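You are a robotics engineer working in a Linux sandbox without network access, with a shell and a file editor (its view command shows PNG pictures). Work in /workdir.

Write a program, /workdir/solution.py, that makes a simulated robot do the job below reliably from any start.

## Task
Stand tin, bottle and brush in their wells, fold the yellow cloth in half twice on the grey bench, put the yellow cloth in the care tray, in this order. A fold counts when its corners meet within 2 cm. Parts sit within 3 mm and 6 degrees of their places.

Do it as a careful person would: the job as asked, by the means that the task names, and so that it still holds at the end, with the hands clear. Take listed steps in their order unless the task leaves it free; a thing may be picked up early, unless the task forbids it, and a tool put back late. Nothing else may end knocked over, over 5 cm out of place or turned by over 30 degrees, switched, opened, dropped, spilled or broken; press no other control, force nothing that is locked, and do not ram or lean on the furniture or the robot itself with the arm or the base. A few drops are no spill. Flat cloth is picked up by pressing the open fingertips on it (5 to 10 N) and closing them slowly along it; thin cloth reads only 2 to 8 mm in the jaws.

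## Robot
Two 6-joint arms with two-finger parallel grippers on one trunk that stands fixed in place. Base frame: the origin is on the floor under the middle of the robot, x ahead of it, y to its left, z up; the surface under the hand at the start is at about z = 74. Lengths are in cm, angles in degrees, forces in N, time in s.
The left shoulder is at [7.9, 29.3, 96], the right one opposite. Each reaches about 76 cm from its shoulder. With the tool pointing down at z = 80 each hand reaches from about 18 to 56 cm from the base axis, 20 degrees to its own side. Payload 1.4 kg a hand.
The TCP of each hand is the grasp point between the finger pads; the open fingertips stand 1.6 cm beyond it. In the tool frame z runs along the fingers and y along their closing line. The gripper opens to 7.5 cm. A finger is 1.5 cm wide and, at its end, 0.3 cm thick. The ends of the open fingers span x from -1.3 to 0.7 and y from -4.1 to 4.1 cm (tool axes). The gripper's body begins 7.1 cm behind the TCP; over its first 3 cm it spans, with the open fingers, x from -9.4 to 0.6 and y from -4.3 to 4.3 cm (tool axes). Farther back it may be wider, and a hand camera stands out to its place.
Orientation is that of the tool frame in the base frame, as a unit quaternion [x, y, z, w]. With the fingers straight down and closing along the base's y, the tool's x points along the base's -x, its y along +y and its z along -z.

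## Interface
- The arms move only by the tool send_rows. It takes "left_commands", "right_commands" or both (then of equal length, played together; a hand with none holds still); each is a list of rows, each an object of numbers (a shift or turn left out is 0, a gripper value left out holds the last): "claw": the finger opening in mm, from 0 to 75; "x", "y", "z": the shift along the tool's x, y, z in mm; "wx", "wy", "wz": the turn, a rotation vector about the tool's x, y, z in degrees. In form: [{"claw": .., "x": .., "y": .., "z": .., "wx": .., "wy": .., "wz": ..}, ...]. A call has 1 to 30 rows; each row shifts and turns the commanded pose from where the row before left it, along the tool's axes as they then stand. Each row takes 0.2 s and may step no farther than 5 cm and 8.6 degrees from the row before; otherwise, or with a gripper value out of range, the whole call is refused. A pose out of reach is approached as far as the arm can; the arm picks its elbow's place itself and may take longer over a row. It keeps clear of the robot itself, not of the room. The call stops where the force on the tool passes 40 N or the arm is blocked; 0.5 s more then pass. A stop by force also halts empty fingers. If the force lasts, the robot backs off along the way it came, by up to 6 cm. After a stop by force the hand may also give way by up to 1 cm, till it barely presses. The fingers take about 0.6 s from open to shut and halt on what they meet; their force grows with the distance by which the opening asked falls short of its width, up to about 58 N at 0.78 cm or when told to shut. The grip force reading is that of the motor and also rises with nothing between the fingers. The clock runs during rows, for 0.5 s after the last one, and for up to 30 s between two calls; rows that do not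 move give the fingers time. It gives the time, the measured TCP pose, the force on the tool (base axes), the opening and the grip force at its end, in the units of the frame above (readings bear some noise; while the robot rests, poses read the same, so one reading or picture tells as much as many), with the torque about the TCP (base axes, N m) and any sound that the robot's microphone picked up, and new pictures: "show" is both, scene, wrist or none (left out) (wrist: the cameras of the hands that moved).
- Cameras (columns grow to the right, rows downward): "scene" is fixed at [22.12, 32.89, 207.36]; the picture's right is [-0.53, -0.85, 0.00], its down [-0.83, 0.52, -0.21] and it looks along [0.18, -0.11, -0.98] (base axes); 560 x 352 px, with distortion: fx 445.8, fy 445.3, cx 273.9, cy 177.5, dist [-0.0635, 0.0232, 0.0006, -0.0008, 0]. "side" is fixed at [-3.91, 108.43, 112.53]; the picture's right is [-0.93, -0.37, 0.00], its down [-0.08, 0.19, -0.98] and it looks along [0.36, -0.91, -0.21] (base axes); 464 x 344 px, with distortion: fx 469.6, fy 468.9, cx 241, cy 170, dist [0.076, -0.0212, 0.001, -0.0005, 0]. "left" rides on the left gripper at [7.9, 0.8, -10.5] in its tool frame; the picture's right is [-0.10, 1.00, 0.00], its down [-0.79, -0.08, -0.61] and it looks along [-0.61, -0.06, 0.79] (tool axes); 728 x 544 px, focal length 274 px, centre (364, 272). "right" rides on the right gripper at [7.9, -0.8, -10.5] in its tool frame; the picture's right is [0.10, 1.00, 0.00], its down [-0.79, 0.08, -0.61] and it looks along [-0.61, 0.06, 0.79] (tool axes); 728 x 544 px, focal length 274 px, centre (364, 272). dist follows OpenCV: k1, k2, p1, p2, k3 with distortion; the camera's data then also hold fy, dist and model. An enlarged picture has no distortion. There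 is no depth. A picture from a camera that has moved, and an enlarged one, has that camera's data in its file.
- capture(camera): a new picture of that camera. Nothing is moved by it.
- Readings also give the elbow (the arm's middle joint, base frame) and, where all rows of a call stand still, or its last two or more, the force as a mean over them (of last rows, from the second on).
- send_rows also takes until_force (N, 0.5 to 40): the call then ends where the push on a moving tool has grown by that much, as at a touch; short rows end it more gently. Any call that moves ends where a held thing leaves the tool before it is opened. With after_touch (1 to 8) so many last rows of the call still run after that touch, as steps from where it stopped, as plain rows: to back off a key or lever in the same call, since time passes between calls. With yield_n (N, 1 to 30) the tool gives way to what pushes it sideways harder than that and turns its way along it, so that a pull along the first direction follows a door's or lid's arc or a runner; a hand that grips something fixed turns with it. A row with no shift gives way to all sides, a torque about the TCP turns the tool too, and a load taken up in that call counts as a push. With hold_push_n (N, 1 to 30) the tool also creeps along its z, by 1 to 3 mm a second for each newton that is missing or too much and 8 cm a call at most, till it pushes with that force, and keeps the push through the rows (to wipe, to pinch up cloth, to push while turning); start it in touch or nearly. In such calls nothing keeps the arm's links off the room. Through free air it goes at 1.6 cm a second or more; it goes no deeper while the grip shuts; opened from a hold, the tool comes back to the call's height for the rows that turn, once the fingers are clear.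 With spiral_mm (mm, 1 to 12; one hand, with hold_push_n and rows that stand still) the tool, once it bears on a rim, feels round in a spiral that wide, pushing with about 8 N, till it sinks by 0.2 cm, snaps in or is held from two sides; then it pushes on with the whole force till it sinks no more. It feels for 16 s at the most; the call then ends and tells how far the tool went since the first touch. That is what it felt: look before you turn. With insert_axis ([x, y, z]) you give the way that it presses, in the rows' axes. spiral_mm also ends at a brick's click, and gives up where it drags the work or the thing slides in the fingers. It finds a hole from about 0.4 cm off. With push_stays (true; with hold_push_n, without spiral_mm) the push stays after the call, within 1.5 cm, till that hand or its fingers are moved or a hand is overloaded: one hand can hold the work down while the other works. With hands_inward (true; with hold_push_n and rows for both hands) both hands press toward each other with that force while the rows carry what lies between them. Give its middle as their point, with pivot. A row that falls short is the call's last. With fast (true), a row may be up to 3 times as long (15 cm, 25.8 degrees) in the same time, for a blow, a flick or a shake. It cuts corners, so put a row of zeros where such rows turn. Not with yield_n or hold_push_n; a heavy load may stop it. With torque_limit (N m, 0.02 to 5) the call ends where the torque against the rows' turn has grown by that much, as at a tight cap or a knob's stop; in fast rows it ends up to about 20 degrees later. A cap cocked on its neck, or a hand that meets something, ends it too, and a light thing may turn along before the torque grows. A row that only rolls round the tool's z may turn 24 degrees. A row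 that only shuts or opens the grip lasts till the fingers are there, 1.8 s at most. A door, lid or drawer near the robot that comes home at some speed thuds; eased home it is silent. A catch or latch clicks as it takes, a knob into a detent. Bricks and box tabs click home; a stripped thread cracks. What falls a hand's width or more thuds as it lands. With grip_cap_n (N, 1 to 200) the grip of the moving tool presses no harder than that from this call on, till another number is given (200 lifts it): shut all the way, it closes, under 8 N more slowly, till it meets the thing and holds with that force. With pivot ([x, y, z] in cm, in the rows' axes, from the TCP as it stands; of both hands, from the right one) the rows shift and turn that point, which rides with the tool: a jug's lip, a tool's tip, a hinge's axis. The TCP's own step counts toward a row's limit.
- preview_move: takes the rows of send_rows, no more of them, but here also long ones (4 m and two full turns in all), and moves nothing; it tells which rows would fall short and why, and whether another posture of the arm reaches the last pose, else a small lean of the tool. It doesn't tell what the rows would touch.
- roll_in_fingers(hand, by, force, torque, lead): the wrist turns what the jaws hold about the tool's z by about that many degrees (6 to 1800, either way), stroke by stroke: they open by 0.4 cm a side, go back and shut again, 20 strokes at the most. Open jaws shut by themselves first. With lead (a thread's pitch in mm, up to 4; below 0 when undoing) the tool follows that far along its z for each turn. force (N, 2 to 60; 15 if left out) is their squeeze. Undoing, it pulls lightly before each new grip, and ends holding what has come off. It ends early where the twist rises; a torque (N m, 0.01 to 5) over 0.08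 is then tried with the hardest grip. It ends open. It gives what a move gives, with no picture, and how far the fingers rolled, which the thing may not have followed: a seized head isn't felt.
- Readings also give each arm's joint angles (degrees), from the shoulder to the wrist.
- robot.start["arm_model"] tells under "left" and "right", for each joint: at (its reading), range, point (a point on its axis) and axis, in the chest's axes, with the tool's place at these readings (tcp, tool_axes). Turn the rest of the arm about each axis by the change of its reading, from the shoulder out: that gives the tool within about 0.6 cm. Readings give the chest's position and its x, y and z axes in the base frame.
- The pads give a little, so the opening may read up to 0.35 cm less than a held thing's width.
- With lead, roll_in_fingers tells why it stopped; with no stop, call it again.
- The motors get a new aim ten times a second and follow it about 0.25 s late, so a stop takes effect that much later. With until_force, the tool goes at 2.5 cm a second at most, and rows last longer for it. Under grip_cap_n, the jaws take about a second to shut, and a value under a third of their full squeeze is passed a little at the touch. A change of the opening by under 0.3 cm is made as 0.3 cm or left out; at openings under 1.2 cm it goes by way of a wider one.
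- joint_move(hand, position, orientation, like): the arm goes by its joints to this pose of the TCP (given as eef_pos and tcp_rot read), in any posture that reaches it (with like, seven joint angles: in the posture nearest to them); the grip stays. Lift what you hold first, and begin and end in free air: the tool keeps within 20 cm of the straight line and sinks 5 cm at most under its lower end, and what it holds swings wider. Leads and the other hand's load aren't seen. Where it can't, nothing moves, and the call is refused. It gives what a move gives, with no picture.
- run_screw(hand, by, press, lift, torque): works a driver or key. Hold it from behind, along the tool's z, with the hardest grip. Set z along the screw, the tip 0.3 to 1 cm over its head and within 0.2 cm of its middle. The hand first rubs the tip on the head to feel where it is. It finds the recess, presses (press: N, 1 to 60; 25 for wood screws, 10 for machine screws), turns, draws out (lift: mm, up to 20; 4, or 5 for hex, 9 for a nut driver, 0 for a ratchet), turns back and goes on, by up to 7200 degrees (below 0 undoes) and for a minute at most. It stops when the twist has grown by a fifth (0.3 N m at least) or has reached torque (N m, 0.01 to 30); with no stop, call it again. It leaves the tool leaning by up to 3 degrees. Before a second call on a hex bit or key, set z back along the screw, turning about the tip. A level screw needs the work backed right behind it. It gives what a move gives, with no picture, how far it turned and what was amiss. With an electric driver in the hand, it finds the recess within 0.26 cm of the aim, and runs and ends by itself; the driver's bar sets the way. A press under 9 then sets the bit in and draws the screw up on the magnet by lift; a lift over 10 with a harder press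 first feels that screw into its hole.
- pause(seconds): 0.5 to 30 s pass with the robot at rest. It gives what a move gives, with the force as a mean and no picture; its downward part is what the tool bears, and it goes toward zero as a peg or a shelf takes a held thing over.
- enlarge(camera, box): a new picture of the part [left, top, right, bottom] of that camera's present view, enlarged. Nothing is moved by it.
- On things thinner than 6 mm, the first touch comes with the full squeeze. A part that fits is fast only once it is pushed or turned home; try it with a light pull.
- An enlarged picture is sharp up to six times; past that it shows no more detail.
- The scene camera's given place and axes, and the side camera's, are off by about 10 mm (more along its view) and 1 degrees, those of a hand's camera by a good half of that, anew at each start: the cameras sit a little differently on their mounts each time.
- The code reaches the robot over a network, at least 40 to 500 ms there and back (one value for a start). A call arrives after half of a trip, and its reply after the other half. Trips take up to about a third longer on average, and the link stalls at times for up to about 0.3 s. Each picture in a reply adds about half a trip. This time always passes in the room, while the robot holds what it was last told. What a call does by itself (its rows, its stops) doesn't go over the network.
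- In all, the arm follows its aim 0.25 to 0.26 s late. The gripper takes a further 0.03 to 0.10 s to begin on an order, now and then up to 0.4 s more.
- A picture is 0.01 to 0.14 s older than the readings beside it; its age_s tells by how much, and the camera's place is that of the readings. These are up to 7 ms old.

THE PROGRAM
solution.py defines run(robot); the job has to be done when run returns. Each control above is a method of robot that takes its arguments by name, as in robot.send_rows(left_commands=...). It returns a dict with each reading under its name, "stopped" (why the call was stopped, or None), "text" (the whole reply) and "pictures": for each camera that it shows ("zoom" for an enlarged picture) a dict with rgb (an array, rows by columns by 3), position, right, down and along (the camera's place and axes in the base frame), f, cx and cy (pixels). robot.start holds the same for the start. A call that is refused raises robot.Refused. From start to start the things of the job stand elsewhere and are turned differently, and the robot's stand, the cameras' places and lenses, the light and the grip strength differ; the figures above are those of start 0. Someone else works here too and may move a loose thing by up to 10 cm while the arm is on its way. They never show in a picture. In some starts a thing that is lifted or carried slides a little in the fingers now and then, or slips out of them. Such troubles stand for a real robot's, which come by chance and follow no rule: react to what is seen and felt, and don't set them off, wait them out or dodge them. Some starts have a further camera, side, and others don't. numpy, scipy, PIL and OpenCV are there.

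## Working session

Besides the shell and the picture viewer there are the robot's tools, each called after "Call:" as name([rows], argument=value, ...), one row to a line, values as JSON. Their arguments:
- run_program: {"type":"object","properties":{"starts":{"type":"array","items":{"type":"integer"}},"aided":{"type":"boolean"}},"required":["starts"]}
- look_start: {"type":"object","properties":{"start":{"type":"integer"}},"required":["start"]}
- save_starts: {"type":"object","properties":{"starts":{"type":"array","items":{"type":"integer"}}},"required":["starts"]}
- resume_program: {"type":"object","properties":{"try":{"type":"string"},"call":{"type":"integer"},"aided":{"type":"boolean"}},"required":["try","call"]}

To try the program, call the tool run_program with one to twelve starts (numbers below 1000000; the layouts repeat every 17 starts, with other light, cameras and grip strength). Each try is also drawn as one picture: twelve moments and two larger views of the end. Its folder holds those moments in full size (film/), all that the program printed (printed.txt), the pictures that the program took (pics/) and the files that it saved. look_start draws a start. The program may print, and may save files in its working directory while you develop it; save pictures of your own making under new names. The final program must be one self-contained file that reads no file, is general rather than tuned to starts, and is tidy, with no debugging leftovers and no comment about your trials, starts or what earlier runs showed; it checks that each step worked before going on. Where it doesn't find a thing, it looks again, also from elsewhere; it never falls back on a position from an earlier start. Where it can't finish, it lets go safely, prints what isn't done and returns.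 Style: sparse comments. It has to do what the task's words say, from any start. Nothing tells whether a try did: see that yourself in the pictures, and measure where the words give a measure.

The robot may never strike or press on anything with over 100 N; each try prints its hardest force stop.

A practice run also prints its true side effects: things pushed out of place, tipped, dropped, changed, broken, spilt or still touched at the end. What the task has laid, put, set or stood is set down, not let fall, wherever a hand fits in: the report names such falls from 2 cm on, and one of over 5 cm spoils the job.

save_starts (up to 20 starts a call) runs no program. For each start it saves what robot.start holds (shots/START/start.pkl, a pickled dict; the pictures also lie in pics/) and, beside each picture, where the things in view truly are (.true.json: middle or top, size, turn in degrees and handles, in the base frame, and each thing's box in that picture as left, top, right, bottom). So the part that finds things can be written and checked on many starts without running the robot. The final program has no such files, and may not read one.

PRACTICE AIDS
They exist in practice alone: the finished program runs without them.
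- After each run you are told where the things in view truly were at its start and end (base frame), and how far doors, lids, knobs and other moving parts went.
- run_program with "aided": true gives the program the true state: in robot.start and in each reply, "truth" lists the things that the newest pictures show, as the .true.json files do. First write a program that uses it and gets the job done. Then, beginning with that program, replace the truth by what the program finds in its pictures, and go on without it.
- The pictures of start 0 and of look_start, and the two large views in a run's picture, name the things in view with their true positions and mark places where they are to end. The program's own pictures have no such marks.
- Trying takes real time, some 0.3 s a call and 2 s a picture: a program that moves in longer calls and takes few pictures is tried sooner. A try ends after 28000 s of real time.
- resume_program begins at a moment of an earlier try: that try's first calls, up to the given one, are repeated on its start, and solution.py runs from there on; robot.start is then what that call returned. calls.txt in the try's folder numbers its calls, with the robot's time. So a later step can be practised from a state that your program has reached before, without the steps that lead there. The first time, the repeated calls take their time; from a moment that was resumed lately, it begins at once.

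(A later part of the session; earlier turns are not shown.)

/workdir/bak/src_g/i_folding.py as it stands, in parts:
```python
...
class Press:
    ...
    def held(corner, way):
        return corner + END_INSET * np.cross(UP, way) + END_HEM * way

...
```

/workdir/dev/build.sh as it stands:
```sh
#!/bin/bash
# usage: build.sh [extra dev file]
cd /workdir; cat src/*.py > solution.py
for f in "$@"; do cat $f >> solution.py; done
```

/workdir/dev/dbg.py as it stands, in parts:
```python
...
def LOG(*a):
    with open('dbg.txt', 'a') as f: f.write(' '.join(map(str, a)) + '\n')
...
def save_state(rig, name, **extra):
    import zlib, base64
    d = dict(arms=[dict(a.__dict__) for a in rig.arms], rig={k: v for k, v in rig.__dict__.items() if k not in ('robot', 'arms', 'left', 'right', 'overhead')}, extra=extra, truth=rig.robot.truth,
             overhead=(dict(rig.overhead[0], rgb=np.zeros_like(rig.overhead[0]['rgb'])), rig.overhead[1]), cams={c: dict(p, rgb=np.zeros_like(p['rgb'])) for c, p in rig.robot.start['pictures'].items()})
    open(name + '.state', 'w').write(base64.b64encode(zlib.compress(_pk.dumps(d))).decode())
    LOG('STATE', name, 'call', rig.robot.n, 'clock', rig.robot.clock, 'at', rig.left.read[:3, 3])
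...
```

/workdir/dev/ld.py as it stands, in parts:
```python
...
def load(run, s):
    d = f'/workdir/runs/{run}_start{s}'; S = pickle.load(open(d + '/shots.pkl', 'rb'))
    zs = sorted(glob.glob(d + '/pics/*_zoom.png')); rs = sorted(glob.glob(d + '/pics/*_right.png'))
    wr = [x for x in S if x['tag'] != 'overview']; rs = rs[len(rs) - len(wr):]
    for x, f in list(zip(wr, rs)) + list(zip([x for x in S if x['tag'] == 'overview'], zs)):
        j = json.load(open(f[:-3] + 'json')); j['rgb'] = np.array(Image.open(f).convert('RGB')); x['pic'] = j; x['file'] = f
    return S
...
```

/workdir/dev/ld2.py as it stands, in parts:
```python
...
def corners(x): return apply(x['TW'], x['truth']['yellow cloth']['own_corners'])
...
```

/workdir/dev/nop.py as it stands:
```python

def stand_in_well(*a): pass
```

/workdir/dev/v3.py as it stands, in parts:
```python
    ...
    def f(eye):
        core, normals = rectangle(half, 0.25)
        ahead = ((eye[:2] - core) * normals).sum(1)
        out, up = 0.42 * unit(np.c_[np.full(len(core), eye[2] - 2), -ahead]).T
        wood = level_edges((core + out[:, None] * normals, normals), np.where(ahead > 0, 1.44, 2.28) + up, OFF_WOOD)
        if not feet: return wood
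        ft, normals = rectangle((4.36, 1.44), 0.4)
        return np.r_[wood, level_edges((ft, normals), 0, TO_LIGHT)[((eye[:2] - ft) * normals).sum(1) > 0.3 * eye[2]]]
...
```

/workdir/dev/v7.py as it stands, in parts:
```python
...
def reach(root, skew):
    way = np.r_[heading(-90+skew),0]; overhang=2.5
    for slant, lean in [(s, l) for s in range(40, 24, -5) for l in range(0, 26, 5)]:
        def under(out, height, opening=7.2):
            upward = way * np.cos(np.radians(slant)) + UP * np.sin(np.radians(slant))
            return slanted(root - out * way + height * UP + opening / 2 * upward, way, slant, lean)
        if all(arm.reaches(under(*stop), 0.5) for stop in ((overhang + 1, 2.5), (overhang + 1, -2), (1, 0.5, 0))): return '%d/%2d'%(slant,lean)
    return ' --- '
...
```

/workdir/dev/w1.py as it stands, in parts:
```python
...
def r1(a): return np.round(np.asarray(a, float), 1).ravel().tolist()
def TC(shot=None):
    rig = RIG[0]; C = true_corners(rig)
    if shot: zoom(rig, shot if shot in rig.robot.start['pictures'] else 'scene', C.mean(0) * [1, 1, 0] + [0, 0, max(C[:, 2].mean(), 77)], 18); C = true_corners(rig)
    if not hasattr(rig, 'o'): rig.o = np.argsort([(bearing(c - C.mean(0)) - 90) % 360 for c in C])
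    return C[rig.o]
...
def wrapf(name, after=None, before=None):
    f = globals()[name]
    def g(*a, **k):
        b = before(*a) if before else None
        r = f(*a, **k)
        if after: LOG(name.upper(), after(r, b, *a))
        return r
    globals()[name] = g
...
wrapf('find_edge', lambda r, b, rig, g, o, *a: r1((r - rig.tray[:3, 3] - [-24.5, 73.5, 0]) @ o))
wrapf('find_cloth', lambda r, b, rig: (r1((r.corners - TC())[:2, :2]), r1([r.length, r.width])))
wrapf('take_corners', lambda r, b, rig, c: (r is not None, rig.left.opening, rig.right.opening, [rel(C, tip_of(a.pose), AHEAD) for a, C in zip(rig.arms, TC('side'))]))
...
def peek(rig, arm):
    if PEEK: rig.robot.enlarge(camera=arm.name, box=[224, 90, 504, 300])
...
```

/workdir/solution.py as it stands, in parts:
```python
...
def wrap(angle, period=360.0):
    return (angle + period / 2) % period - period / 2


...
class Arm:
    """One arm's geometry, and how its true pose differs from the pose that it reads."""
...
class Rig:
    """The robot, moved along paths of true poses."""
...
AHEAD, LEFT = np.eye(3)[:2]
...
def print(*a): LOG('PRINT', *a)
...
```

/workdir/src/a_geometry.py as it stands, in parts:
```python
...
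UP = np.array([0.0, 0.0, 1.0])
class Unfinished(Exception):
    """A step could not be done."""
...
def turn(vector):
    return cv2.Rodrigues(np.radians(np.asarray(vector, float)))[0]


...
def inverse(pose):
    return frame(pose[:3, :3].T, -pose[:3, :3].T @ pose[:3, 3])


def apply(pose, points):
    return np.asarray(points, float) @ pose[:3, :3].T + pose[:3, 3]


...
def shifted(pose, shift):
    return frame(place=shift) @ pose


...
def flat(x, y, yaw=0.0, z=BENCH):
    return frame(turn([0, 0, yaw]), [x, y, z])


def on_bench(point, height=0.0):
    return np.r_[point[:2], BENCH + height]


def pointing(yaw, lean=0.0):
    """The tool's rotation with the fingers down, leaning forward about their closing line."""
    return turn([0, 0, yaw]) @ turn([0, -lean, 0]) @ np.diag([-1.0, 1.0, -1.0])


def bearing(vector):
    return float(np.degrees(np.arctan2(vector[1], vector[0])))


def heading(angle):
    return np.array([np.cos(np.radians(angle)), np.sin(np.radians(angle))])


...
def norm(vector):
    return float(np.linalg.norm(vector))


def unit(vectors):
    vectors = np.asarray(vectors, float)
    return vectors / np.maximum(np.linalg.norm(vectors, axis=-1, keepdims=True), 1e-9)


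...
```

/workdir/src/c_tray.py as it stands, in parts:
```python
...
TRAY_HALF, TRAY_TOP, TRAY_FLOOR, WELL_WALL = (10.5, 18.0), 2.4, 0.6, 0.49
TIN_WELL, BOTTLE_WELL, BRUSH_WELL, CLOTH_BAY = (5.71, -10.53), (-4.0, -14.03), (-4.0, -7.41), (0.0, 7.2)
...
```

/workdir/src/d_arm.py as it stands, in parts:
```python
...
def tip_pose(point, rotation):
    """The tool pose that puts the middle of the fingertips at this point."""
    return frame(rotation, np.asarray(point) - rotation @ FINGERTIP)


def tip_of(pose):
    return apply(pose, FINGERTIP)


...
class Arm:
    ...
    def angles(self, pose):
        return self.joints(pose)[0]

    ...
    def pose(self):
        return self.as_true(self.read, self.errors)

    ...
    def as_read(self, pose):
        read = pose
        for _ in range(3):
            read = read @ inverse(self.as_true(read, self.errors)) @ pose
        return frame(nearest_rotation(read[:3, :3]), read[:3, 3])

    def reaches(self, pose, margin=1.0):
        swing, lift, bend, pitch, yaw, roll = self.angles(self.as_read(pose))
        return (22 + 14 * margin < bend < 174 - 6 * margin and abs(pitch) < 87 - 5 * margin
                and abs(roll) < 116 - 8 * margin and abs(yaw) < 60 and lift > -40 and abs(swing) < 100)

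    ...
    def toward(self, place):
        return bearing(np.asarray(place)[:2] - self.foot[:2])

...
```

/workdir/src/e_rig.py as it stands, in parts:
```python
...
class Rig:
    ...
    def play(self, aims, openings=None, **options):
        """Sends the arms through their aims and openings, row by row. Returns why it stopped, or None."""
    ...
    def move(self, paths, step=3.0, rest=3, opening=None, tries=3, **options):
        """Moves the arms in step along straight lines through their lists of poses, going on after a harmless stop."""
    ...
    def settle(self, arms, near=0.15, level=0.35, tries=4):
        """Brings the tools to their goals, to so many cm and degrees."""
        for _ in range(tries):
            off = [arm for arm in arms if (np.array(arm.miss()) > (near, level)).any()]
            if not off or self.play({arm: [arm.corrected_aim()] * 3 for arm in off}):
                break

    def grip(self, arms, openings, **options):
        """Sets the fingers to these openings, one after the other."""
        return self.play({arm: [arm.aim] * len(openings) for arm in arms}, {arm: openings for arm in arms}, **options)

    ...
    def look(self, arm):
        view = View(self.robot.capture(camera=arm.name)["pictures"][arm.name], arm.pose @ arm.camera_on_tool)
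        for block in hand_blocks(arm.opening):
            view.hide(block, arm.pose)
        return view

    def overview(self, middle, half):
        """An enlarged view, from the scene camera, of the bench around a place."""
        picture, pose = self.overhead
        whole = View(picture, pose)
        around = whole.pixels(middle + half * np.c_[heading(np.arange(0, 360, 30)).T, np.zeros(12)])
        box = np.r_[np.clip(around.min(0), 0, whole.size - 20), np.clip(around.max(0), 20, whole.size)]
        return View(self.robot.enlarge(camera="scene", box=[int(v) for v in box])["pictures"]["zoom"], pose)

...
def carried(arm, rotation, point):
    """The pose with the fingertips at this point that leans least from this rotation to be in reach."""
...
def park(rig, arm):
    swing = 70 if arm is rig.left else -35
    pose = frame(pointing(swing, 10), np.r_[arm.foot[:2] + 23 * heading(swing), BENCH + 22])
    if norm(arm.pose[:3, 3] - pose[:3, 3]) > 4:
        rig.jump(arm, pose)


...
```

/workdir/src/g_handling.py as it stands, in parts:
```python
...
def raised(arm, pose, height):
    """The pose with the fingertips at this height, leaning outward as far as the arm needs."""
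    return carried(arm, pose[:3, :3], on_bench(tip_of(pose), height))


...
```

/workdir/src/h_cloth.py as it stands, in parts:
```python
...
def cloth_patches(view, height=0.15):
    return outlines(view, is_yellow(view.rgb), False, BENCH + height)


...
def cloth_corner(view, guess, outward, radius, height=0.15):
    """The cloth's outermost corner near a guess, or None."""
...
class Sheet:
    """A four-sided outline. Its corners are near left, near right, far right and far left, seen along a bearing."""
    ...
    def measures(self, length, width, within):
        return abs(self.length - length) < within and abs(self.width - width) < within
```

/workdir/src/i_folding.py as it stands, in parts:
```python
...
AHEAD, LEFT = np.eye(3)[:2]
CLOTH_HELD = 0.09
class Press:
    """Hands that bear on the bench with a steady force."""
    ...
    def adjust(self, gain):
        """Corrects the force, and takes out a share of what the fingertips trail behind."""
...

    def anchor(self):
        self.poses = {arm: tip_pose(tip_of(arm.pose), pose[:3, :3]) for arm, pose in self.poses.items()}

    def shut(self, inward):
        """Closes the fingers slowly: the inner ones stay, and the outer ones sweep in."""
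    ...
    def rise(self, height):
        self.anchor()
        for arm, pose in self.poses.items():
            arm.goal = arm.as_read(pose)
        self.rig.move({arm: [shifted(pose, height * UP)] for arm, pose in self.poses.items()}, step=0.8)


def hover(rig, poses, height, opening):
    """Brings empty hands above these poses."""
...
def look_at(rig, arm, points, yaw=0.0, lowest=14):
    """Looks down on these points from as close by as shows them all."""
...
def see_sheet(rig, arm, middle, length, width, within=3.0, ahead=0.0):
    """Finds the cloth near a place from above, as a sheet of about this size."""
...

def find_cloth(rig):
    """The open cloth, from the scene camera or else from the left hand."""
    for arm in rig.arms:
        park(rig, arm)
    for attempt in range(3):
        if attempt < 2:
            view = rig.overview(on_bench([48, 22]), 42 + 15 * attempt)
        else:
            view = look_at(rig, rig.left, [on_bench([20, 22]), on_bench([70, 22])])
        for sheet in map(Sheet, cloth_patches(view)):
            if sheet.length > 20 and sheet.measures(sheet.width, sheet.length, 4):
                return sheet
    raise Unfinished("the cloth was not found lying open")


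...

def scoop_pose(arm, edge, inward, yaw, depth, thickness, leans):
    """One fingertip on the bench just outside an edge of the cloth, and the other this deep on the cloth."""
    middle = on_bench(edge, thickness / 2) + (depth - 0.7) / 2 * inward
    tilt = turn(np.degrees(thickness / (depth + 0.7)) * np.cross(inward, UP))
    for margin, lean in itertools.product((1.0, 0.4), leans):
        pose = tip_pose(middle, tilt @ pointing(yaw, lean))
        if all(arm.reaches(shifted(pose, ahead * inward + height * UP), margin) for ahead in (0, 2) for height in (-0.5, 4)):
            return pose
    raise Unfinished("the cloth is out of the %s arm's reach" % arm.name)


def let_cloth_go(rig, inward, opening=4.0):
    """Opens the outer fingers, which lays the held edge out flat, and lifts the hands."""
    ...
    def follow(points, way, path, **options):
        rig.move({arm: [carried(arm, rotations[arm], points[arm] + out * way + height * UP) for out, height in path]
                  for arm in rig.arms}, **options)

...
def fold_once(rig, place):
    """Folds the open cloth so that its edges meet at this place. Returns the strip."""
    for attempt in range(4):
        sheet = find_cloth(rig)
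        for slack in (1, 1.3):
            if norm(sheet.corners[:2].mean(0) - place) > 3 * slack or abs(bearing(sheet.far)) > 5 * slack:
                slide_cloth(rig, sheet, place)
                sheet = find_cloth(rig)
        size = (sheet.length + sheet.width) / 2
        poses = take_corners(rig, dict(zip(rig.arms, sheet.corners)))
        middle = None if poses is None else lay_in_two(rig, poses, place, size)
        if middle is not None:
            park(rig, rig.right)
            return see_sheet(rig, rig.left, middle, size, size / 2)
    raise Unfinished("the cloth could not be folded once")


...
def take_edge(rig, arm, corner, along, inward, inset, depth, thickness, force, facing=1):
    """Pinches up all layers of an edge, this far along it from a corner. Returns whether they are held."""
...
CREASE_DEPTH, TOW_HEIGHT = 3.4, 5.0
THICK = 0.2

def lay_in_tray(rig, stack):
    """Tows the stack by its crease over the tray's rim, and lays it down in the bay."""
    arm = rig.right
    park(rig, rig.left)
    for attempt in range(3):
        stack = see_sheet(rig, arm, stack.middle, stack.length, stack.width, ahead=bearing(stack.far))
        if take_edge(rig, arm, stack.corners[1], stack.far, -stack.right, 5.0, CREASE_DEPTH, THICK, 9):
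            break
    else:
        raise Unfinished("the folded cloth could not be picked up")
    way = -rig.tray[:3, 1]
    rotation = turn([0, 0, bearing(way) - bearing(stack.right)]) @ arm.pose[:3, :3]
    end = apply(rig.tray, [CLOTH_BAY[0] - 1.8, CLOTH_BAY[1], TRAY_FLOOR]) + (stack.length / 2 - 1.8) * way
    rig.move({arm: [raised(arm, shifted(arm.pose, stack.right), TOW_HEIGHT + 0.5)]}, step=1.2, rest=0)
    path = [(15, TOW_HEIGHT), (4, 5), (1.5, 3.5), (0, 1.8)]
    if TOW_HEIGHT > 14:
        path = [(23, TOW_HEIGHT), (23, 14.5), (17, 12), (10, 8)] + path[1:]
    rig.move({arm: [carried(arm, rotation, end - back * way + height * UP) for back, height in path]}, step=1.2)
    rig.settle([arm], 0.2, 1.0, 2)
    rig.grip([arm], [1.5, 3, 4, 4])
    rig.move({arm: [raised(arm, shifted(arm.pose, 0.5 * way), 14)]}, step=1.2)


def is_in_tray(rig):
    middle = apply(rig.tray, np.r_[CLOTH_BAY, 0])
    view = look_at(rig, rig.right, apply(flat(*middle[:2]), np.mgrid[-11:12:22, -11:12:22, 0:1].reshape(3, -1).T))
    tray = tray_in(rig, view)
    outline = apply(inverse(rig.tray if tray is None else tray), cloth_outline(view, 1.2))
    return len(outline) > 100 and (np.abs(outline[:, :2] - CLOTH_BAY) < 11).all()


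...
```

```bash
cd /workdir && cp -r src bak/src_j && python3 - <<'E'
import re
p='src/i_folding.py'; s=open(p).read()
a=s.index('def find_cloth(rig):'); b=s.index('def scoop_pose(')
s=s[:a]+'''def find_cloth(rig, ahead=0.0):
    """The open cloth, from the scene camera or else from the left hand."""
    for arm in rig.arms:
        park(rig, arm)
    for attempt in range(3):
        if attempt < 2:
            view = rig.overview(on_bench([48, 22]), 42 + 15 * attempt)
        else:
            view = look_at(rig, rig.left, [on_bench([20, 22]), on_bench([70, 22])])
        for outline in cloth_patches(view):
            sheet = Sheet(outline, ahead)
            if sheet.length > 20 and sheet.measures(sheet.width, sheet.length, 6):
                return sheet
    raise Unfinished("the cloth was not found lying open")


def pressing_path(arm, points, angles):
    """Poses with the fingertips at these points, turned by these angles, that lean least to be in reach."""
    yaw = arm.toward(points.mean(0)) - angles.mean()
    for lean, turned in itertools.product(range(10, 41, 5), (0, -15, 15)):
        poses = [tip_pose(point, pointing(yaw + turned + angle, lean)) for point, angle in zip(points, angles)]
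        if all(arm.reaches(pose, 0.6) for pose in (poses[0], poses[len(poses) // 2], poses[-1])):
            return poses
    return None


def steer_cloth(rig, sheet, middle, angle):
    """Turns the open cloth and slides it toward this middle, between two fingertips that keep it taut."""
    shares = np.linspace(0, 1, 4 * int(max(abs(angle) / 11, norm(middle - sheet.middle) / 3) + 1) + 1)
    # While the cloth lies askew, its corners need more room.
    askew = np.abs(np.sin(2 * np.radians(bearing(sheet.far) + shares * angle)))
    middles = middle + askew[:, None] * np.array([1.5, 3.5, 0])
    middles += (sheet.middle - middles[0]) * (1 - shares[:, None]) ** 1.5
    for radius, apart, spoke in itertools.product((13, 10), (180, 160, 140), (70, 60, 80, 50, 90, 40, 100)):
        paths = {}
        for arm, first in zip(rig.arms, (spoke + 90 - apart / 2, spoke + 90 + apart / 2)):
            spokes = np.c_[heading(first + (shares - 0.5) * angle).T, 0 * shares]
            paths[arm] = pressing_path(arm, middles + (radius + TAUT * shares[:, None]) * spokes, shares * angle)
        if all(paths.values()):
            break
    else:
        raise Unfinished("the cloth lies out of reach")
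    poses = {arm: path[0] for arm, path in paths.items()}
    hover(rig, poses, 3, 0)
    press = Press(rig, poses, PUSH)
    for first in range(1, len(shares) + 1, 4):
        press.adjust(0.5)
        press.follow({arm: (path[first:first + 4] + path[-1:] * 3)[:4] for arm, path in paths.items()})
    press.rise(6)


TAUT, PUSH = 0.5, 4


def square_cloth(rig, middle, angle):
    """Turns the open cloth by about this angle, so that it lies square to the robot around this middle."""
    for attempt in range(6):
        sheet = find_cloth(rig, -angle)
        angle = -bearing(sheet.far)
        if abs(angle) < 5 + attempt and norm(sheet.middle - middle) < 3 + attempt / 2:
            break
        step = angle / np.ceil(abs(angle) / STEP + 0.01)
        steer_cloth(rig, sheet, middle, step)
        angle -= step
    return sheet


STEP = 56


'''+s[b:]
s=s.replace('''    def anchor(self):''','''    def follow(self, paths):
        aims = {}
        for arm, path in paths.items():
            lead = self.aims[arm] @ inverse(arm.as_read(self.poses[arm]))
            aims[arm] = [lead @ arm.as_read(pose) for pose in path + path[-1:]]
            self.aims[arm], self.poses[arm] = aims[arm][-1], path[-1]
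        self.rig.play(aims)

    def anchor(self):''')
a=s.index('        sheet = find_cloth(rig)\n        for slack'); b=s.index('        size = (sheet.length + sheet.width) / 2')
s=s[:a]+'        sheet = square_cloth(rig, place + 15 * AHEAD, 0 if attempt else 90)\n'+s[b:]
s=s.replace('        size = (sheet.length + sheet.width) / 2\n','        size = max(sheet.length, sheet.width)\n')
a=s.index('def lay_in_tray(rig, stack):'); b=s.index('def is_in_tray(')
s=s[:a]+'''PINCH, TIP_DEPTH, CURVE = "tip", 4.5, 10


def take_tip(rig, arm, stack):
    """Pinches up the corner of the stack in which its creases meet. Returns whether it is held."""
    corner, inward = stack.corners[2], -unit(stack.right + stack.far)

    def scoop():
        return scoop_pose(arm, corner, inward, bearing(inward) - 90, TIP_DEPTH, THICK, range(0, 41, 5))

    hover(rig, {arm: scoop()}, 4, TIP_DEPTH + 0.7)
    rig.settle([arm], 0.2, 0.7, 2)
    corner = cloth_corner(rig.look(arm), corner, -inward, 3.5, 0.3)
    if corner is None:
        return False
    press = Press(rig, {arm: scoop()}, 9)
    press.shut({arm: inward})
    press.rise(2.5)
    if arm.opening < CLOTH_HELD:
        let_cloth_go(rig, {arm: inward})
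        return False
    return True


def lay_in_tray(rig, stack):
    """Tows the stack by its folded corner over the tray's rim, and lays it down in the bay."""
    arm = rig.right
    park(rig, rig.left)
    for attempt in range(3):
        stack = see_sheet(rig, arm, stack.middle, stack.length, stack.width, ahead=bearing(stack.far))
        if (take_tip(rig, arm, stack) if PINCH == "tip" else
                take_edge(rig, arm, stack.corners[2], -stack.far, -stack.right, 2.0, CREASE_DEPTH, THICK, 9)):
            break
    else:
        raise Unfinished("the folded cloth could not be picked up")
    change = flat(*apply(rig.tray, np.r_[CLOTH_BAY, 0])[:2], bearing(rig.tray[:3, 0])) @ inverse(flat(*stack.middle[:2], bearing(stack.far)))
    start, rotation = on_bench(tip_of(arm.pose)), change[:3, :3] @ pointing(bearing(arm.pose[:3, 1]) - 90, 10)
    way = unit(rig.tray[:3, 0] - rig.tray[:3, 1])
    end = apply(change, start) + 1.5 * way + (TRAY_FLOOR + 0.0) * UP
    last = turn([0, 0, CURVE]) @ way
    rig.move({arm: [raised(arm, shifted(arm.pose, 0.5 * way), 4.5)]}, step=1.0, rest=0)
    path = [(13, TOW_HEIGHT), (4, 4.2), (1.5, 3.2), (0, 1.8)]
    if TOW_HEIGHT > 14:
        rig.move({arm: [carried(arm, rotation, start - back * way + height * UP) for back, height in ((3, 11), (12, 20), (13, 24))]}, step=1.2, rest=0)
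        path, last = [(17, 24), (17, 19), (15.5, 16), (8, 10)] + path[1:], way
    rig.move({arm: [carried(arm, rotation, end - back * last + height * UP) for back, height in path]}, step=1.2)
    rig.settle([arm], 0.2, 1.0, 2)
    rig.grip([arm], [1.5, 2.5, 3, 3])
    rig.move({arm: [raised(arm, shifted(arm.pose, 0.5 * way), 14)]}, step=1.2)


'''+s[b:]
open(p,'w').write(s)
E
grep -n "TRAY_FLOOR\|CLOTH_BAY" src/c_tray.py; sed -n 1,30p src/g_handling.py; grep -n "def flat" -A2 src/a_geometry.py
```

```text
3:TRAY_HALF, TRAY_TOP, TRAY_FLOOR, WELL_WALL = (10.5, 18.0), 2.4, 0.6, 0.49
4:TIN_WELL, BOTTLE_WELL, BRUSH_WELL, CLOTH_BAY = (5.71, -10.53), (-4.0, -14.03), (-4.0, -7.41), (0.0, 7.2)
15:            model.append(wall_outline((points, normals * (2 * outside - 1)), TRAY_FLOOR, top, eye, TO_BROWN))
# ---------------------------------------------------------------- standing the parts in their wells

SAFE_HEIGHT, CARRY_HEIGHT, HOVER, SPARE_OPENING = 10.0, 4.2, 0.5, 1.9
LOOKOUTS = [(-20, 0), (-20, 16), (-18, -15), (-6, -8), (-6, 10), (-26, 6), (4, -18)]


def spot(rig, view, part, middle, radius):
    for on_tray in (False, True):
        pose = part.search(view, middle, radius, rig.tray, on_tray)
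        if pose is not None:
            return pose
    return None


def find_part(rig, part, parts):
    arm = rig.right
    for x, y in LOOKOUTS:
        place = rig.tray[:3, 3] + [x, y, 20]
        place[0] = max(place[0], 29)
        rig.jump(arm, within_reach(arm, place, arm.toward(place) / 2, 5))
        view = rig.look(arm)
        for other in parts:
            if other.pose is None:
                other.pose = spot(rig, view, other, place, 30)
        if part.pose is not None:
            return
    raise Unfinished("the %s was not found standing" % part.name)


def pose_at_well(rig, part):
65:def flat(x, y, yaw=0.0, z=BENCH):
66-    return frame(turn([0, 0, yaw]), [x, y, z])
67-
```

```bash
cd /workdir && sed -i 's/end = apply(change, start) + 1.5 \* way + (TRAY_FLOOR + 0.0) \* UP/end = apply(change, start) + 0.5 * way + TRAY_FLOOR * UP/' src/i_folding.py && dev/build.sh && cat > dev/t_steer.py <<'E'
import pickle, json, time
exec(open('solution.py').read())
class Stop(Exception): pass
def hover(rig, poses, *a):
    import inspect; f = inspect.stack()[1][0].f_locals
    print('   ', f['radius'], f['apart'], f['spoke'], [round(np.degrees(np.arccos(-p[2, 2]))) for p in poses.values()], end=''); raise Stop
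for k in range(17):
    st = pickle.load(open(f'shots/{k}/start.pkl', 'rb')); T = {t['name']: t for t in json.load(open(f'shots/{k}/pics/000_scene.true.json'))['things']}
    rig = type('R', (), {})(); rig.arms = rig.left, rig.right = Arm('left', st), Arm('right', st)
    C = np.array(T['yellow cloth']['own_corners']); tr = T['wooden care tray']['centre']
    place = on_bench([max(tr[0] - 24.5 + 5, 30), max(tr[1] + 22, -3) + 15]); goal = place + 15 * AHEAD
    sh = type('S', (), {})(); sh.middle = on_bench(C.mean(0)); a0 = bearing(C[0] - C[1]) - 90; left = 90 - a0
    print('\n', k, sh.middle[:2].round(), goal[:2], round(a0), end='')
    t = time.time()
    while abs(left) > 1:
        step = left / np.ceil(left / 56); sh.far = np.r_[heading(-left), 0]
        try: steer_cloth(rig, sh, goal, step)
        except Stop: pass
        except Unfinished: print('  FAIL', end='')
        left -= step; sh.middle = goal + abs(np.sin(2 * np.radians(left))) * np.array([1.5, 3.5, 0])
    print(' %.1fs' % (time.time() - t), end='')
E
python3 dev/t_steer.py
```

```text
 0 [41. 28.] [45.  22.8] -9    13 180 70 [10, 30]    13 180 70 [10, 20] 0.1s
 1 [53. 16.] [53.  12.8] 1    13 180 70 [20, 25]    13 180 70 [25, 20] 0.1s
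 2 [53. 22.] [48.  17.8] -2    13 180 70 [20, 25]    13 180 70 [10, 15] 0.0s
 3 [54. 19.] [53.  12.8] 5    13 180 70 [20, 25]    13 180 70 [20, 20] 0.1s
 4 [53. 20.] [53.  12.8] 0    13 180 70 [20, 25]    13 180 70 [25, 20] 0.1sTraceback (most recent call last):
  File "/workdir/dev/t_steer.py", line 10, in <module>
    C = np.array(T['yellow cloth']['own_corners']); tr = T['wooden care tray']['centre']
                                                         ~^^^^^^^^^^^^^^^^^^^^
KeyError: 'wooden care tray'
```

```bash
cd /workdir && sed -i "s/tr = T\['wooden care tray'\]\['centre'\]/tr = np.array(T['care tray']['top']) - [0, 7.2, 0]/" dev/t_steer.py && python3 dev/t_steer.py; cat > dev/k2.py <<'E'
def VARY(k):
    return dict(PINCH=['tip', 'tip', 'side'][k % 3], TOW_HEIGHT=[4.5, 8, 4.5, 24][k % 4])
_sc = steer_cloth
def steer_cloth(rig, sheet, middle, angle):
    a0 = bearing(np.subtract(*TC()[:2])); _sc(rig, sheet, middle, angle); C = TC('side')
    LOG('TURNED', round(angle), 'got', round(wrap(bearing(C[0] - C[1]) - a0)), r1([norm(C[k] - C[k - 1]) for k in range(4)]), r1((C.mean(0) - middle)[:2]))
_sq = square_cloth
def square_cloth(rig, *a):
    r = _sq(rig, *a); del rig.o; TC(); return r
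_fa = fold_again
def fold_again(rig, strip, place):
    st = _fa(rig, strip, place); save_state(rig, 'four', stack=st.__dict__); return st
def _tip(r, b, rig, arm, *a):
    peek(rig, arm); return r, arm.opening, stack(rig.way)
wrapf('take_tip', _tip)
_gr = Rig.grip
def _grip(rig, arms, openings, **o):
    if openings == [1.5, 2.5, 3, 3]: LOG('TOWED', stack(-LEFT, 'side')); peek(rig, rig.right)
    return _gr(rig, arms, openings, **o)
Rig.grip = _grip
E
dev/build.sh dev/dbg.py dev/w1.py dev/nop.py dev/k2.py; python3 -c "exec(open('/workdir/solution.py').read())"
```

```text
 0 [41. 28.] [45.  22.8] -9    13 180 70 [10, 30]    13 180 70 [10, 20] 0.1s
 1 [53. 16.] [53.  12.8] 1    13 180 70 [20, 25]    13 180 70 [25, 20] 0.1s
 2 [53. 22.] [48.  17.8] -2    13 180 70 [20, 25]    13 180 70 [10, 15] 0.0s
 3 [54. 19.] [53.  12.8] 5    13 180 70 [20, 25]    13 180 70 [20, 20] 0.1s
 4 [53. 20.] [53.  12.8] 0    13 180 70 [20, 25]    13 180 70 [25, 20] 0.1s
 5 [54. 12.] [53.  12.8] 0    13 180 70 [20, 25]    13 180 70 [25, 20] 0.1s
 6 [52. 25.] [48.  22.8] 16    13 180 70 [15, 30]    13 180 70 [10, 25] 0.0s
 7 [55. 14.] [53.  12.8] 15    13 180 70 [25, 25]    13 180 70 [20, 20] 0.1s
 8 [50. 16.] [53.  12.8] 6    13 180 70 [10, 25]    13 180 70 [20, 20] 0.1s
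 9 [46. 12.] [45. 12.] -11    13 180 70 [10, 10]    13 180 70 [10, 10] 0.0s
 10 [47. 22.] [48.  17.8] -19    13 180 70 [10, 25]    13 180 70 [15, 20] 0.0s
 11 [56. 14.] [53.  12.8] 3    13 180 70 [25, 25]    13 180 70 [20, 20] 0.1s
 12 [40. 14.] [45.  12.8] 1    13 180 70 [10, 10]    13 180 70 [10, 10] 0.0s
 13 [41. 24.] [45.  17.8] -23    13 180 70 [10, 15]    13 180 70 [10, 15]    13 180 70 [10, 10] 0.0s
 14 [48. 20.] [48.  17.8] 3    13 180 70 [10, 25]    13 180 70 [10, 15] 0.0s
 15 [47. 21.] [48.  17.8] -6    13 180 70 [10, 25]    13 180 70 [10, 15] 0.0s
 16 [57. 12.] [53. 12.] 0    13 180 70 [30, 25]    13 180 70 [25, 20] 0.1s
```

Call:
run_program(starts=[0,1,2,3,5,6,7,9,10,12,14,16], aided=true)

```text
start 0: the program ran to its end; ended at 49 s after 51 calls; force stops 0; side effects: none; picture: runs/050_start0/film.png
truly, at the start (base frame, cm): green wax tin middle [28.4, 0.7, 75.2], turned -108.0 degrees; wooden polishing brush middle [29.3, -17.4, 75.4], turned 47.0 degrees; leather cream bottle middle [30.2, -25.4, 77.4], turned -87.0 degrees; yellow cloth middle [41.6, 27.6, 74.1], its own corners [[28.5, 45.5, 74.1], [23.9, 15.6, 74.1], [53.9, 10.4, 74.1], [58.4, 40.3, 74.1]], 100% lying open; grey bench top [63.8, 0.3, 74.0], turned -90.0 degrees; care tray top [47.5, -7.0, 74.6], turned -90.0 degrees; wooden care tray middle [47.5, -14.2, 75.2], turned -90.0 degrees
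truly, at the end (base frame, cm): green wax tin middle [28.4, 0.7, 75.2], turned -108.0 degrees; wooden polishing brush middle [29.3, -17.4, 75.4], turned 47.0 degrees; leather cream bottle middle [30.2, -25.4, 77.4], turned -87.0 degrees; yellow cloth middle [41.6, 27.6, 74.1], its own corners [[28.5, 45.5, 74.1], [23.9, 15.6, 74.1], [53.9, 10.4, 74.1], [58.4, 40.3, 74.1]], 100% lying open; grey bench top [63.8, 0.3, 74.0], turned -90.0 degrees; care tray top [47.5, -7.0, 74.6], turned -90.0 degrees; wooden care tray middle [47.5, -14.2, 75.2], turned -90.0 degrees

start 1: the program ran to its end; ended at 55 s after 51 calls; force stops 0; side effects: none; picture: runs/050_start1/film.png
truly, at the start (base frame, cm): green wax tin middle [38.7, -9.0, 75.2], turned -86.0 degrees; wooden polishing brush middle [40.3, -30.0, 75.4], turned 2.0 degrees; leather cream bottle middle [38.3, -39.3, 77.4], turned -66.0 degrees; yellow cloth middle [53.2, 15.3, 74.1], its own corners [[37.3, 30.7, 74.1], [37.8, 0.5, 74.1], [68.2, 0.4, 74.1], [67.6, 30.7, 74.1]], 100% lying open; grey bench top [73.7, -9.7, 74.0], turned -90.0 degrees; care tray top [57.5, -17.0, 74.6], turned -90.0 degrees; wooden care tray middle [57.5, -24.2, 75.2], turned -90.0 degrees
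truly, at the end (base frame, cm): green wax tin middle [38.7, -9.0, 75.2], turned -86.0 degrees; wooden polishing brush middle [40.3, -30.0, 75.4], turned 2.0 degrees; leather cream bottle middle [38.3, -39.3, 77.4], turned -66.0 degrees; yellow cloth middle [53.2, 15.3, 74.1], its own corners [[37.3, 30.7, 74.1], [37.8, 0.5, 74.1], [68.2, 0.4, 74.1], [67.6, 30.7, 74.1]], 100% lying open; grey bench top [73.7, -9.7, 74.0], turned -90.0 degrees; care tray top [57.5, -17.0, 74.6], turned -90.0 degrees; glue brush middle [14.2, 70.6, 76.3], turned -170.0 degrees; white charger middle [27.7, 81.8, 86.6], turned -90.0 degrees; crusted glue pot middle [-8.1, 79.6, 81.3], turned 180.0 degrees; glue-caked board middle [-8.3, 79.6, 77.0], turned -179.0 degrees; wooden care tray middle [57.5, -24.2, 75.2], turned -90.0 degrees

start 2: the program ran to its end; ended at 62 s after 51 calls; force stops 0; side effects: none; picture: runs/050_start2/film.png
truly, at the start (base frame, cm): green wax tin middle [35.9, -5.9, 75.2], turned -87.0 degrees; wooden polishing brush middle [34.9, -18.1, 75.4], turned 150.0 degrees; leather cream bottle middle [33.8, -34.1, 77.4], turned -108.0 degrees; yellow cloth middle [53.1, 21.5, 74.1], its own corners [[38.0, 37.8, 74.1], [36.9, 7.5, 74.1], [67.3, 5.8, 74.1], [68.4, 36.1, 74.1]], 100% lying open; grey bench top [68.7, -4.7, 74.0], turned -90.0 degrees; care tray top [52.5, -12.0, 74.6], turned -90.0 degrees; wooden care tray middle [52.5, -19.2, 75.2], turned -90.0 degrees
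truly, at the end (base frame, cm): green wax tin middle [35.9, -5.9, 75.2], turned -87.0 degrees; wooden polishing brush middle [34.9, -18.1, 75.4], turned 150.0 degrees; leather cream bottle middle [33.8, -34.1, 77.4], turned -108.0 degrees; yellow cloth middle [53.1, 21.5, 74.1], its own corners [[38.0, 37.8, 74.1], [36.9, 7.5, 74.1], [67.3, 5.8, 74.1], [68.4, 36.1, 74.1]], 100% lying open; grey bench top [68.7, -4.7, 74.0], turned -90.0 degrees; care tray top [52.5, -12.0, 74.6], turned -90.0 degrees; glue brush middle [9.2, 75.6, 76.3], turned -170.0 degrees; white charger middle [22.7, 86.8, 86.6], turned -90.0 degrees; wooden care tray middle [52.5, -19.2, 75.2], turned -90.0 degrees
truly, parts that move: brown mailer right front ear turns from 90 (shut) to 0 (open) degrees: -0 at the start, -0 to -0 on the way, -0 at the end; brown mailer front wall turns from 90 (shut) to 0 (open) degrees: 0 at the start, 0 to 0 on the way, 0 at the end

start 3: the program ran to its end; ended at 63 s after 54 calls; force stops 0; side effects: none; picture: runs/050_start3/film.png
truly, at the start (base frame, cm): green wax tin middle [37.1, -15.5, 75.2], turned -101.0 degrees; wooden polishing brush middle [39.1, -28.6, 75.4], turned -126.0 degrees; leather cream bottle middle [42.6, -36.1, 77.4], turned -73.0 degrees; yellow cloth middle [54.0, 18.8, 74.1], its own corners [[37.0, 33.1, 74.1], [39.7, 2.9, 74.1], [70.0, 5.0, 74.1], [67.3, 35.2, 74.1]], 100% lying open; grey bench top [73.7, -9.7, 74.0], turned -90.0 degrees; care tray top [57.5, -17.0, 74.6], turned -90.0 degrees; wooden care tray middle [57.5, -24.2, 75.2], turned -90.0 degrees
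truly, at the end (base frame, cm): green wax tin middle [37.1, -15.5, 75.2], turned -101.0 degrees; wooden polishing brush middle [39.1, -28.6, 75.4], turned -126.0 degrees; leather cream bottle middle [42.6, -36.1, 77.4], turned -73.0 degrees; yellow cloth middle [54.0, 18.8, 74.1], its own corners [[37.0, 33.1, 74.1], [39.7, 2.9, 74.1], [70.0, 5.0, 74.1], [67.3, 35.2, 74.1]], 100% lying open; grey bench top [73.7, -9.7, 74.0], turned -90.0 degrees; care tray top [57.5, -17.0, 74.6], turned -90.0 degrees; glue brush middle [14.2, 70.6, 76.3], turned -170.0 degrees; white charger middle [27.7, 81.8, 86.6], turned -90.0 degrees; crusted glue pot middle [-8.1, 79.6, 81.3], turned 180.0 degrees; glue-caked board middle [-8.3, 79.6, 77.0], turned -179.0 degrees; wooden care tray middle [57.5, -24.2, 75.2], turned -90.0 degrees

start 5: the program ran to its end; ended at 53 s after 54 calls; force stops 0; side effects: none; picture: runs/050_start5/film.png
truly, at the start (base frame, cm): green wax tin middle [39.3, -16.3, 75.2], turned -105.0 degrees; wooden polishing brush middle [40.0, -29.9, 75.4], turned 47.0 degrees; leather cream bottle middle [40.9, -39.4, 77.4], turned -84.0 degrees; yellow cloth middle [54.2, 11.4, 74.1], its own corners [[38.5, 27.0, 74.1], [38.6, -3.2, 74.1], [69.0, -3.7, 74.1], [68.9, 26.6, 74.1]], 100% lying open; grey bench top [73.7, -9.7, 74.0], turned -90.0 degrees; care tray top [57.5, -17.0, 74.6], turned -90.0 degrees
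truly, at the end (base frame, cm): green wax tin middle [39.3, -16.3, 75.2], turned -105.0 degrees; wooden polishing brush middle [40.0, -29.9, 75.4], turned 47.0 degrees; leather cream bottle middle [40.9, -39.4, 77.4], turned -84.0 degrees; yellow cloth middle [54.2, 11.4, 74.1], its own corners [[38.5, 27.0, 74.1], [38.6, -3.2, 74.1], [69.0, -3.7, 74.1], [68.9, 26.6, 74.1]], 100% lying open; grey bench top [73.7, -9.7, 74.0], turned -90.0 degrees; care tray top [57.5, -17.0, 74.6], turned -90.0 degrees; glue brush middle [14.2, 70.6, 76.3], turned -170.0 degrees; white charger middle [27.7, 81.8, 86.6], turned -90.0 degrees; crusted glue pot middle [-8.1, 79.6, 81.3], turned 180.0 degrees; glue-caked board middle [-8.3, 79.6, 77.0], turned -179.0 degrees; wooden care tray middle [57.5, -24.2, 75.2], turned -90.0 degrees

start 6: the program ran to its end; ended at 59 s after 51 calls; force stops 0; side effects: none; picture: runs/050_start6/film.png
truly, at the start (base frame, cm): green wax tin middle [35.3, -5.2, 75.2], turned -113.0 degrees; wooden polishing brush middle [34.1, -18.5, 75.4], turned -114.0 degrees; leather cream bottle middle [36.0, -28.0, 77.4], turned -86.0 degrees; yellow cloth middle [53.0, 25.0, 74.1], its own corners [[33.6, 35.8, 74.1], [42.0, 6.7, 74.1], [71.3, 14.5, 74.1], [63.0, 43.6, 74.1]], 100% lying open; grey bench top [68.8, 0.3, 74.0], turned -90.0 degrees; care tray top [52.5, -7.0, 74.6], turned -90.0 degrees; wooden care tray middle [52.5, -14.2, 75.2], turned -90.0 degrees
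truly, at the end (base frame, cm): green wax tin middle [35.3, -5.2, 75.2], turned -113.0 degrees; wooden polishing brush middle [34.1, -18.5, 75.4], turned -114.0 degrees; leather cream bottle middle [36.0, -28.0, 77.4], turned -86.0 degrees; yellow cloth middle [53.0, 25.0, 74.1], its own corners [[33.6, 35.8, 74.1], [42.0, 6.7, 74.1], [71.3, 14.5, 74.1], [63.0, 43.6, 74.1]], 100% lying open; grey bench top [68.8, 0.3, 74.0], turned -90.0 degrees; care tray top [52.5, -7.0, 74.6], turned -90.0 degrees

start 7: the program ran to its end; ended at 49 s after 51 calls; force stops 0; side effects: none; picture: runs/050_start7/film.png
truly, at the start (base frame, cm): green wax tin middle [39.6, -16.5, 75.2], turned -90.0 degrees; wooden polishing brush middle [39.1, -28.1, 75.4], turned 129.0 degrees; leather cream bottle middle [39.2, -36.9, 77.4], turned -101.0 degrees; yellow cloth middle [55.9, 14.1, 74.1], its own corners [[36.8, 25.4, 74.1], [44.4, -3.9, 74.1], [74.0, 3.2, 74.1], [66.4, 32.5, 74.1]], 100% lying open; grey bench top [73.7, -9.7, 74.0], turned -90.0 degrees; care tray top [57.5, -17.0, 74.6], turned -90.0 degrees
truly, at the end (base frame, cm): green wax tin middle [39.6, -16.5, 75.2], turned -90.0 degrees; wooden polishing brush middle [39.1, -28.1, 75.4], turned 129.0 degrees; leather cream bottle middle [39.2, -36.9, 77.4], turned -101.0 degrees; yellow cloth middle [55.9, 14.1, 74.1], its own corners [[36.8, 25.4, 74.1], [44.4, -3.9, 74.1], [74.0, 3.2, 74.1], [66.4, 32.5, 74.1]], 100% lying open; grey bench top [73.7, -9.7, 74.0], turned -90.0 degrees; care tray top [57.5, -17.0, 74.6], turned -90.0 degrees; glue brush middle [14.2, 70.6, 76.3], turned -170.0 degrees; white charger middle [27.7, 81.8, 86.6], turned -90.0 degrees; crusted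 glue pot middle [-8.1, 79.6, 81.3], turned 180.0 degrees; glue-caked board middle [-8.3, 79.6, 77.0], turned -179.0 degrees; wooden care tray middle [57.5, -24.2, 75.2], turned -90.0 degrees

start 9: the program ran to its end; ended at 65 s after 51 calls; force stops 0; side effects: none; picture: runs/050_start9/film.png
truly, at the start (base frame, cm): green wax tin middle [27.8, -16.7, 75.2], turned -108.0 degrees; wooden polishing brush middle [30.3, -30.4, 75.4], turned 147.0 degrees; leather cream bottle middle [28.3, -40.7, 77.4], turned -88.0 degrees; yellow cloth middle [46.8, 11.5, 74.1], its own corners [[34.3, 29.8, 74.1], [28.7, 0.1, 74.1], [58.5, -6.1, 74.1], [64.0, 23.6, 74.1]], 100% lying open; grey bench top [63.7, -14.7, 74.0], turned -90.0 degrees; care tray top [47.5, -22.0, 74.6], turned -90.0 degrees; wooden care tray middle [47.5, -29.2, 75.2], turned -90.0 degrees
truly, at the end (base frame, cm): green wax tin middle [27.8, -16.7, 75.2], turned -108.0 degrees; wooden polishing brush middle [30.3, -30.4, 75.4], turned 147.0 degrees; leather cream bottle middle [28.3, -40.7, 77.4], turned -88.0 degrees; yellow cloth middle [46.8, 11.5, 74.1], its own corners [[34.3, 29.8, 74.1], [28.7, 0.1, 74.1], [58.5, -6.1, 74.1], [64.0, 23.6, 74.1]], 100% lying open; grey bench top [63.7, -14.7, 74.0], turned -90.0 degrees; care tray top [47.5, -22.0, 74.6], turned -90.0 degrees; glue brush middle [4.2, 65.6, 76.3], turned -170.0 degrees; wooden care tray middle [47.5, -29.2, 75.2], turned -90.0 degrees; crusted glue pot middle [-18.1, 74.6, 81.3], turned 180.0 degrees; glue-caked board middle [-18.3, 74.6, 77.0], turned -179.0 degrees; thread spool middle [15.4, 93.3, 79.6], turned 180.0 degrees

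start 10: the program ran to its end; ended at 59 s after 51 calls; force stops 0; side effects: none; picture: runs/050_start10/film.png
truly, at the start (base frame, cm): green wax tin middle [32.2, -11.1, 75.2], turned -94.0 degrees; wooden polishing brush middle [33.9, -24.1, 75.4], turned 65.0 degrees; leather cream bottle middle [33.9, -32.2, 77.4], turned -118.0 degrees; yellow cloth middle [47.7, 21.5, 74.1], its own corners [[38.1, 41.4, 74.1], [28.2, 12.8, 74.1], [56.7, 2.4, 74.1], [66.6, 31.0, 74.1]], 100% lying open; grey bench top [68.7, -4.7, 74.0], turned -90.0 degrees; care tray top [52.5, -12.0, 74.6], turned -90.0 degrees; wooden care tray middle [52.5, -19.2, 75.2], turned -90.0 degrees
truly, at the end (base frame, cm): green wax tin middle [32.2, -11.1, 75.2], turned -94.0 degrees; wooden polishing brush middle [33.9, -24.1, 75.4], turned 65.0 degrees; leather cream bottle middle [33.9, -32.2, 77.4], turned -118.0 degrees; yellow cloth middle [47.7, 21.5, 74.1], its own corners [[38.1, 41.4, 74.1], [28.2, 12.8, 74.1], [56.7, 2.4, 74.1], [66.6, 31.0, 74.1]], 100% lying open; grey bench top [68.7, -4.7, 74.0], turned -90.0 degrees; care tray top [52.5, -12.0, 74.6], turned -90.0 degrees; wooden care tray middle [52.5, -19.2, 75.2], turned -90.0 degrees
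truly, parts that move: brown mailer front wall turns from 90 (shut) to 0 (open) degrees: 0 at the start, 0 to 0 on the way, 0 at the end

start 12: the program ran to its end; ended at 58 s after 51 calls; force stops 0; side effects: none; picture: runs/050_start12/film.png
truly, at the start (base frame, cm): green wax tin middle [28.6, -11.1, 75.2], turned -91.0 degrees; wooden polishing brush middle [27.0, -20.4, 75.4], turned -164.0 degrees; leather cream bottle middle [27.4, -34.0, 77.4], turned -68.0 degrees; yellow cloth middle [40.5, 13.2, 74.1], its own corners [[24.7, 28.8, 74.1], [25.0, -1.5, 74.1], [55.3, -1.8, 74.1], [55.1, 28.5, 74.1]], 100% lying open; grey bench top [63.7, -9.7, 74.0], turned -90.0 degrees; care tray top [47.5, -17.0, 74.6], turned -90.0 degrees; wooden care tray middle [47.5, -24.2, 75.2], turned -90.0 degrees
truly, at the end (base frame, cm): green wax tin middle [28.6, -11.1, 75.2], turned -91.0 degrees; wooden polishing brush middle [27.0, -20.4, 75.4], turned -164.0 degrees; leather cream bottle middle [27.4, -34.0, 77.4], turned -68.0 degrees; yellow cloth middle [40.5, 13.2, 74.1], its own corners [[24.7, 28.8, 74.1], [25.0, -1.5, 74.1], [55.3, -1.8, 74.1], [55.1, 28.5, 74.1]], 100% lying open; grey bench top [63.7, -9.7, 74.0], turned -90.0 degrees; care tray top [47.5, -17.0, 74.6], turned -90.0 degrees; white charger middle [17.7, 81.8, 86.6], turned -90.0 degrees; wooden care tray middle [47.5, -24.2, 75.2], turned -90.0 degrees

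start 14: the program ran to its end; ended at 70 s after 51 calls; force stops 0; side effects: none; picture: runs/050_start14/film.png
truly, at the start (base frame, cm): green wax tin middle [34.4, -5.9, 75.2], turned -117.0 degrees; wooden polishing brush middle [36.1, -17.8, 75.4], turned -19.0 degrees; leather cream bottle middle [37.7, -32.2, 77.4], turned -96.0 degrees; yellow cloth middle [48.2, 19.6, 74.1], its own corners [[31.8, 34.5, 74.1], [33.3, 4.3, 74.1], [63.7, 5.2, 74.1], [62.1, 35.5, 74.1]], 100% lying open; grey bench top [68.7, -4.7, 74.0], turned -90.0 degrees; care tray top [52.5, -12.0, 74.6], turned -90.0 degrees; wooden care tray middle [52.5, -19.2, 75.2], turned -90.0 degrees
truly, at the end (base frame, cm): green wax tin middle [34.4, -5.9, 75.2], turned -117.0 degrees; wooden polishing brush middle [36.1, -17.8, 75.4], turned -19.0 degrees; leather cream bottle middle [37.7, -32.2, 77.4], turned -96.0 degrees; yellow cloth middle [48.2, 19.6, 74.1], its own corners [[31.8, 34.5, 74.1], [33.3, 4.3, 74.1], [63.7, 5.2, 74.1], [62.1, 35.5, 74.1]], 100% lying open; grey bench top [68.7, -4.7, 74.0], turned -90.0 degrees; care tray top [52.5, -12.0, 74.6], turned -90.0 degrees; glue brush middle [9.2, 75.6, 76.3], turned -170.0 degrees; white charger middle [22.7, 86.8, 86.6], turned -90.0 degrees; wooden care tray middle [52.5, -19.2, 75.2], turned -90.0 degrees

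start 16: the program ran to its end; ended at 69 s after 54 calls; force stops 0; side effects: none; picture: runs/050_start16/film.png
truly, at the start (base frame, cm): green wax tin middle [40.1, -14.1, 75.2], turned -82.0 degrees; wooden polishing brush middle [39.8, -29.2, 75.4], turned -110.0 degrees; leather cream bottle middle [41.8, -39.3, 77.4], turned -67.0 degrees; yellow cloth middle [57.4, 11.6, 74.1], its own corners [[41.8, 27.4, 74.1], [41.7, -2.9, 74.1], [72.0, -3.6, 74.1], [72.2, 26.6, 74.1]], 100% lying open; grey bench top [73.7, -14.7, 74.0], turned -90.0 degrees; care tray top [57.5, -22.0, 74.6], turned -90.0 degrees; wooden care tray middle [57.5, -29.2, 75.2], turned -90.0 degrees
truly, at the end (base frame, cm): green wax tin middle [40.1, -14.1, 75.2], turned -82.0 degrees; wooden polishing brush middle [39.8, -29.2, 75.4], turned -110.0 degrees; leather cream bottle middle [41.8, -39.3, 77.4], turned -67.0 degrees; yellow cloth middle [57.4, 11.6, 74.1], its own corners [[41.8, 27.4, 74.1], [41.7, -2.9, 74.1], [72.0, -3.6, 74.1], [72.2, 26.6, 74.1]], 100% lying open; grey bench top [73.7, -14.7, 74.0], turned -90.0 degrees; care tray top [57.5, -22.0, 74.6], turned -90.0 degrees; wooden care tray middle [57.5, -29.2, 75.2], turned -90.0 degrees
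```

```bash
cd /workdir && tail -12 runs/050_start0/dbg.txt | cut -c1-250; grep -n "def all\|^def edges\|^STEP\|^PUSH\|^TAUT" solution.py
```

```text
    strip = fold_once(rig, corner + 15 * LEFT)
  File "solution.py", line 1502, in fold_once
    sheet = square_cloth(rig, place + 15 * AHEAD, 0 if attempt else 90)
  File "solution.py", line 1935, in square_cloth
    r = _sq(rig, *a); del rig.o; TC(); return r
  File "solution.py", line 1394, in square_cloth
    sheet = find_cloth(rig, -angle)
  File "solution.py", line 1864, in g
    if after: LOG(name.upper(), after(r, b, *a))
                                ~~~~~^^^^^^^^^^
TypeError: <lambda>() takes 3 positional arguments but 4 were given

181:def edges(points, along, outward, contrast):
1388:TAUT, PUSH = 0.5, 4
1404:STEP = 56
1678:STEPS = ["stand the tin in its well", "stand the bottle in its well", "stand the brush in its well",
```

```bash
cd /workdir && python3 - <<'E'
p='dev/w1.py'; s=open(p).read()
s=s.replace("lambda r, b, rig: (r1((r.corners - TC())[:2, :2]), r1([r.length, r.width]))","lambda r, b, rig, *a: (r1((r.middle - TC().mean(0))[:2]), r1([r.length, r.width, bearing(r.far)]))")
s=s.replace("        if after: LOG(name.upper(), after(r, b, *a))\n","        try:\n            if after: LOG(name.upper(), after(r, b, *a))\n        except Exception as e: LOG('wrapper', name, repr(e))\n")
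open(p,'w').write(s)
E
dev/build.sh dev/dbg.py dev/w1.py dev/nop.py dev/k2.py; python3 -m pyflakes solution.py 2>/dev/null | head
```

```text
(no output)
```

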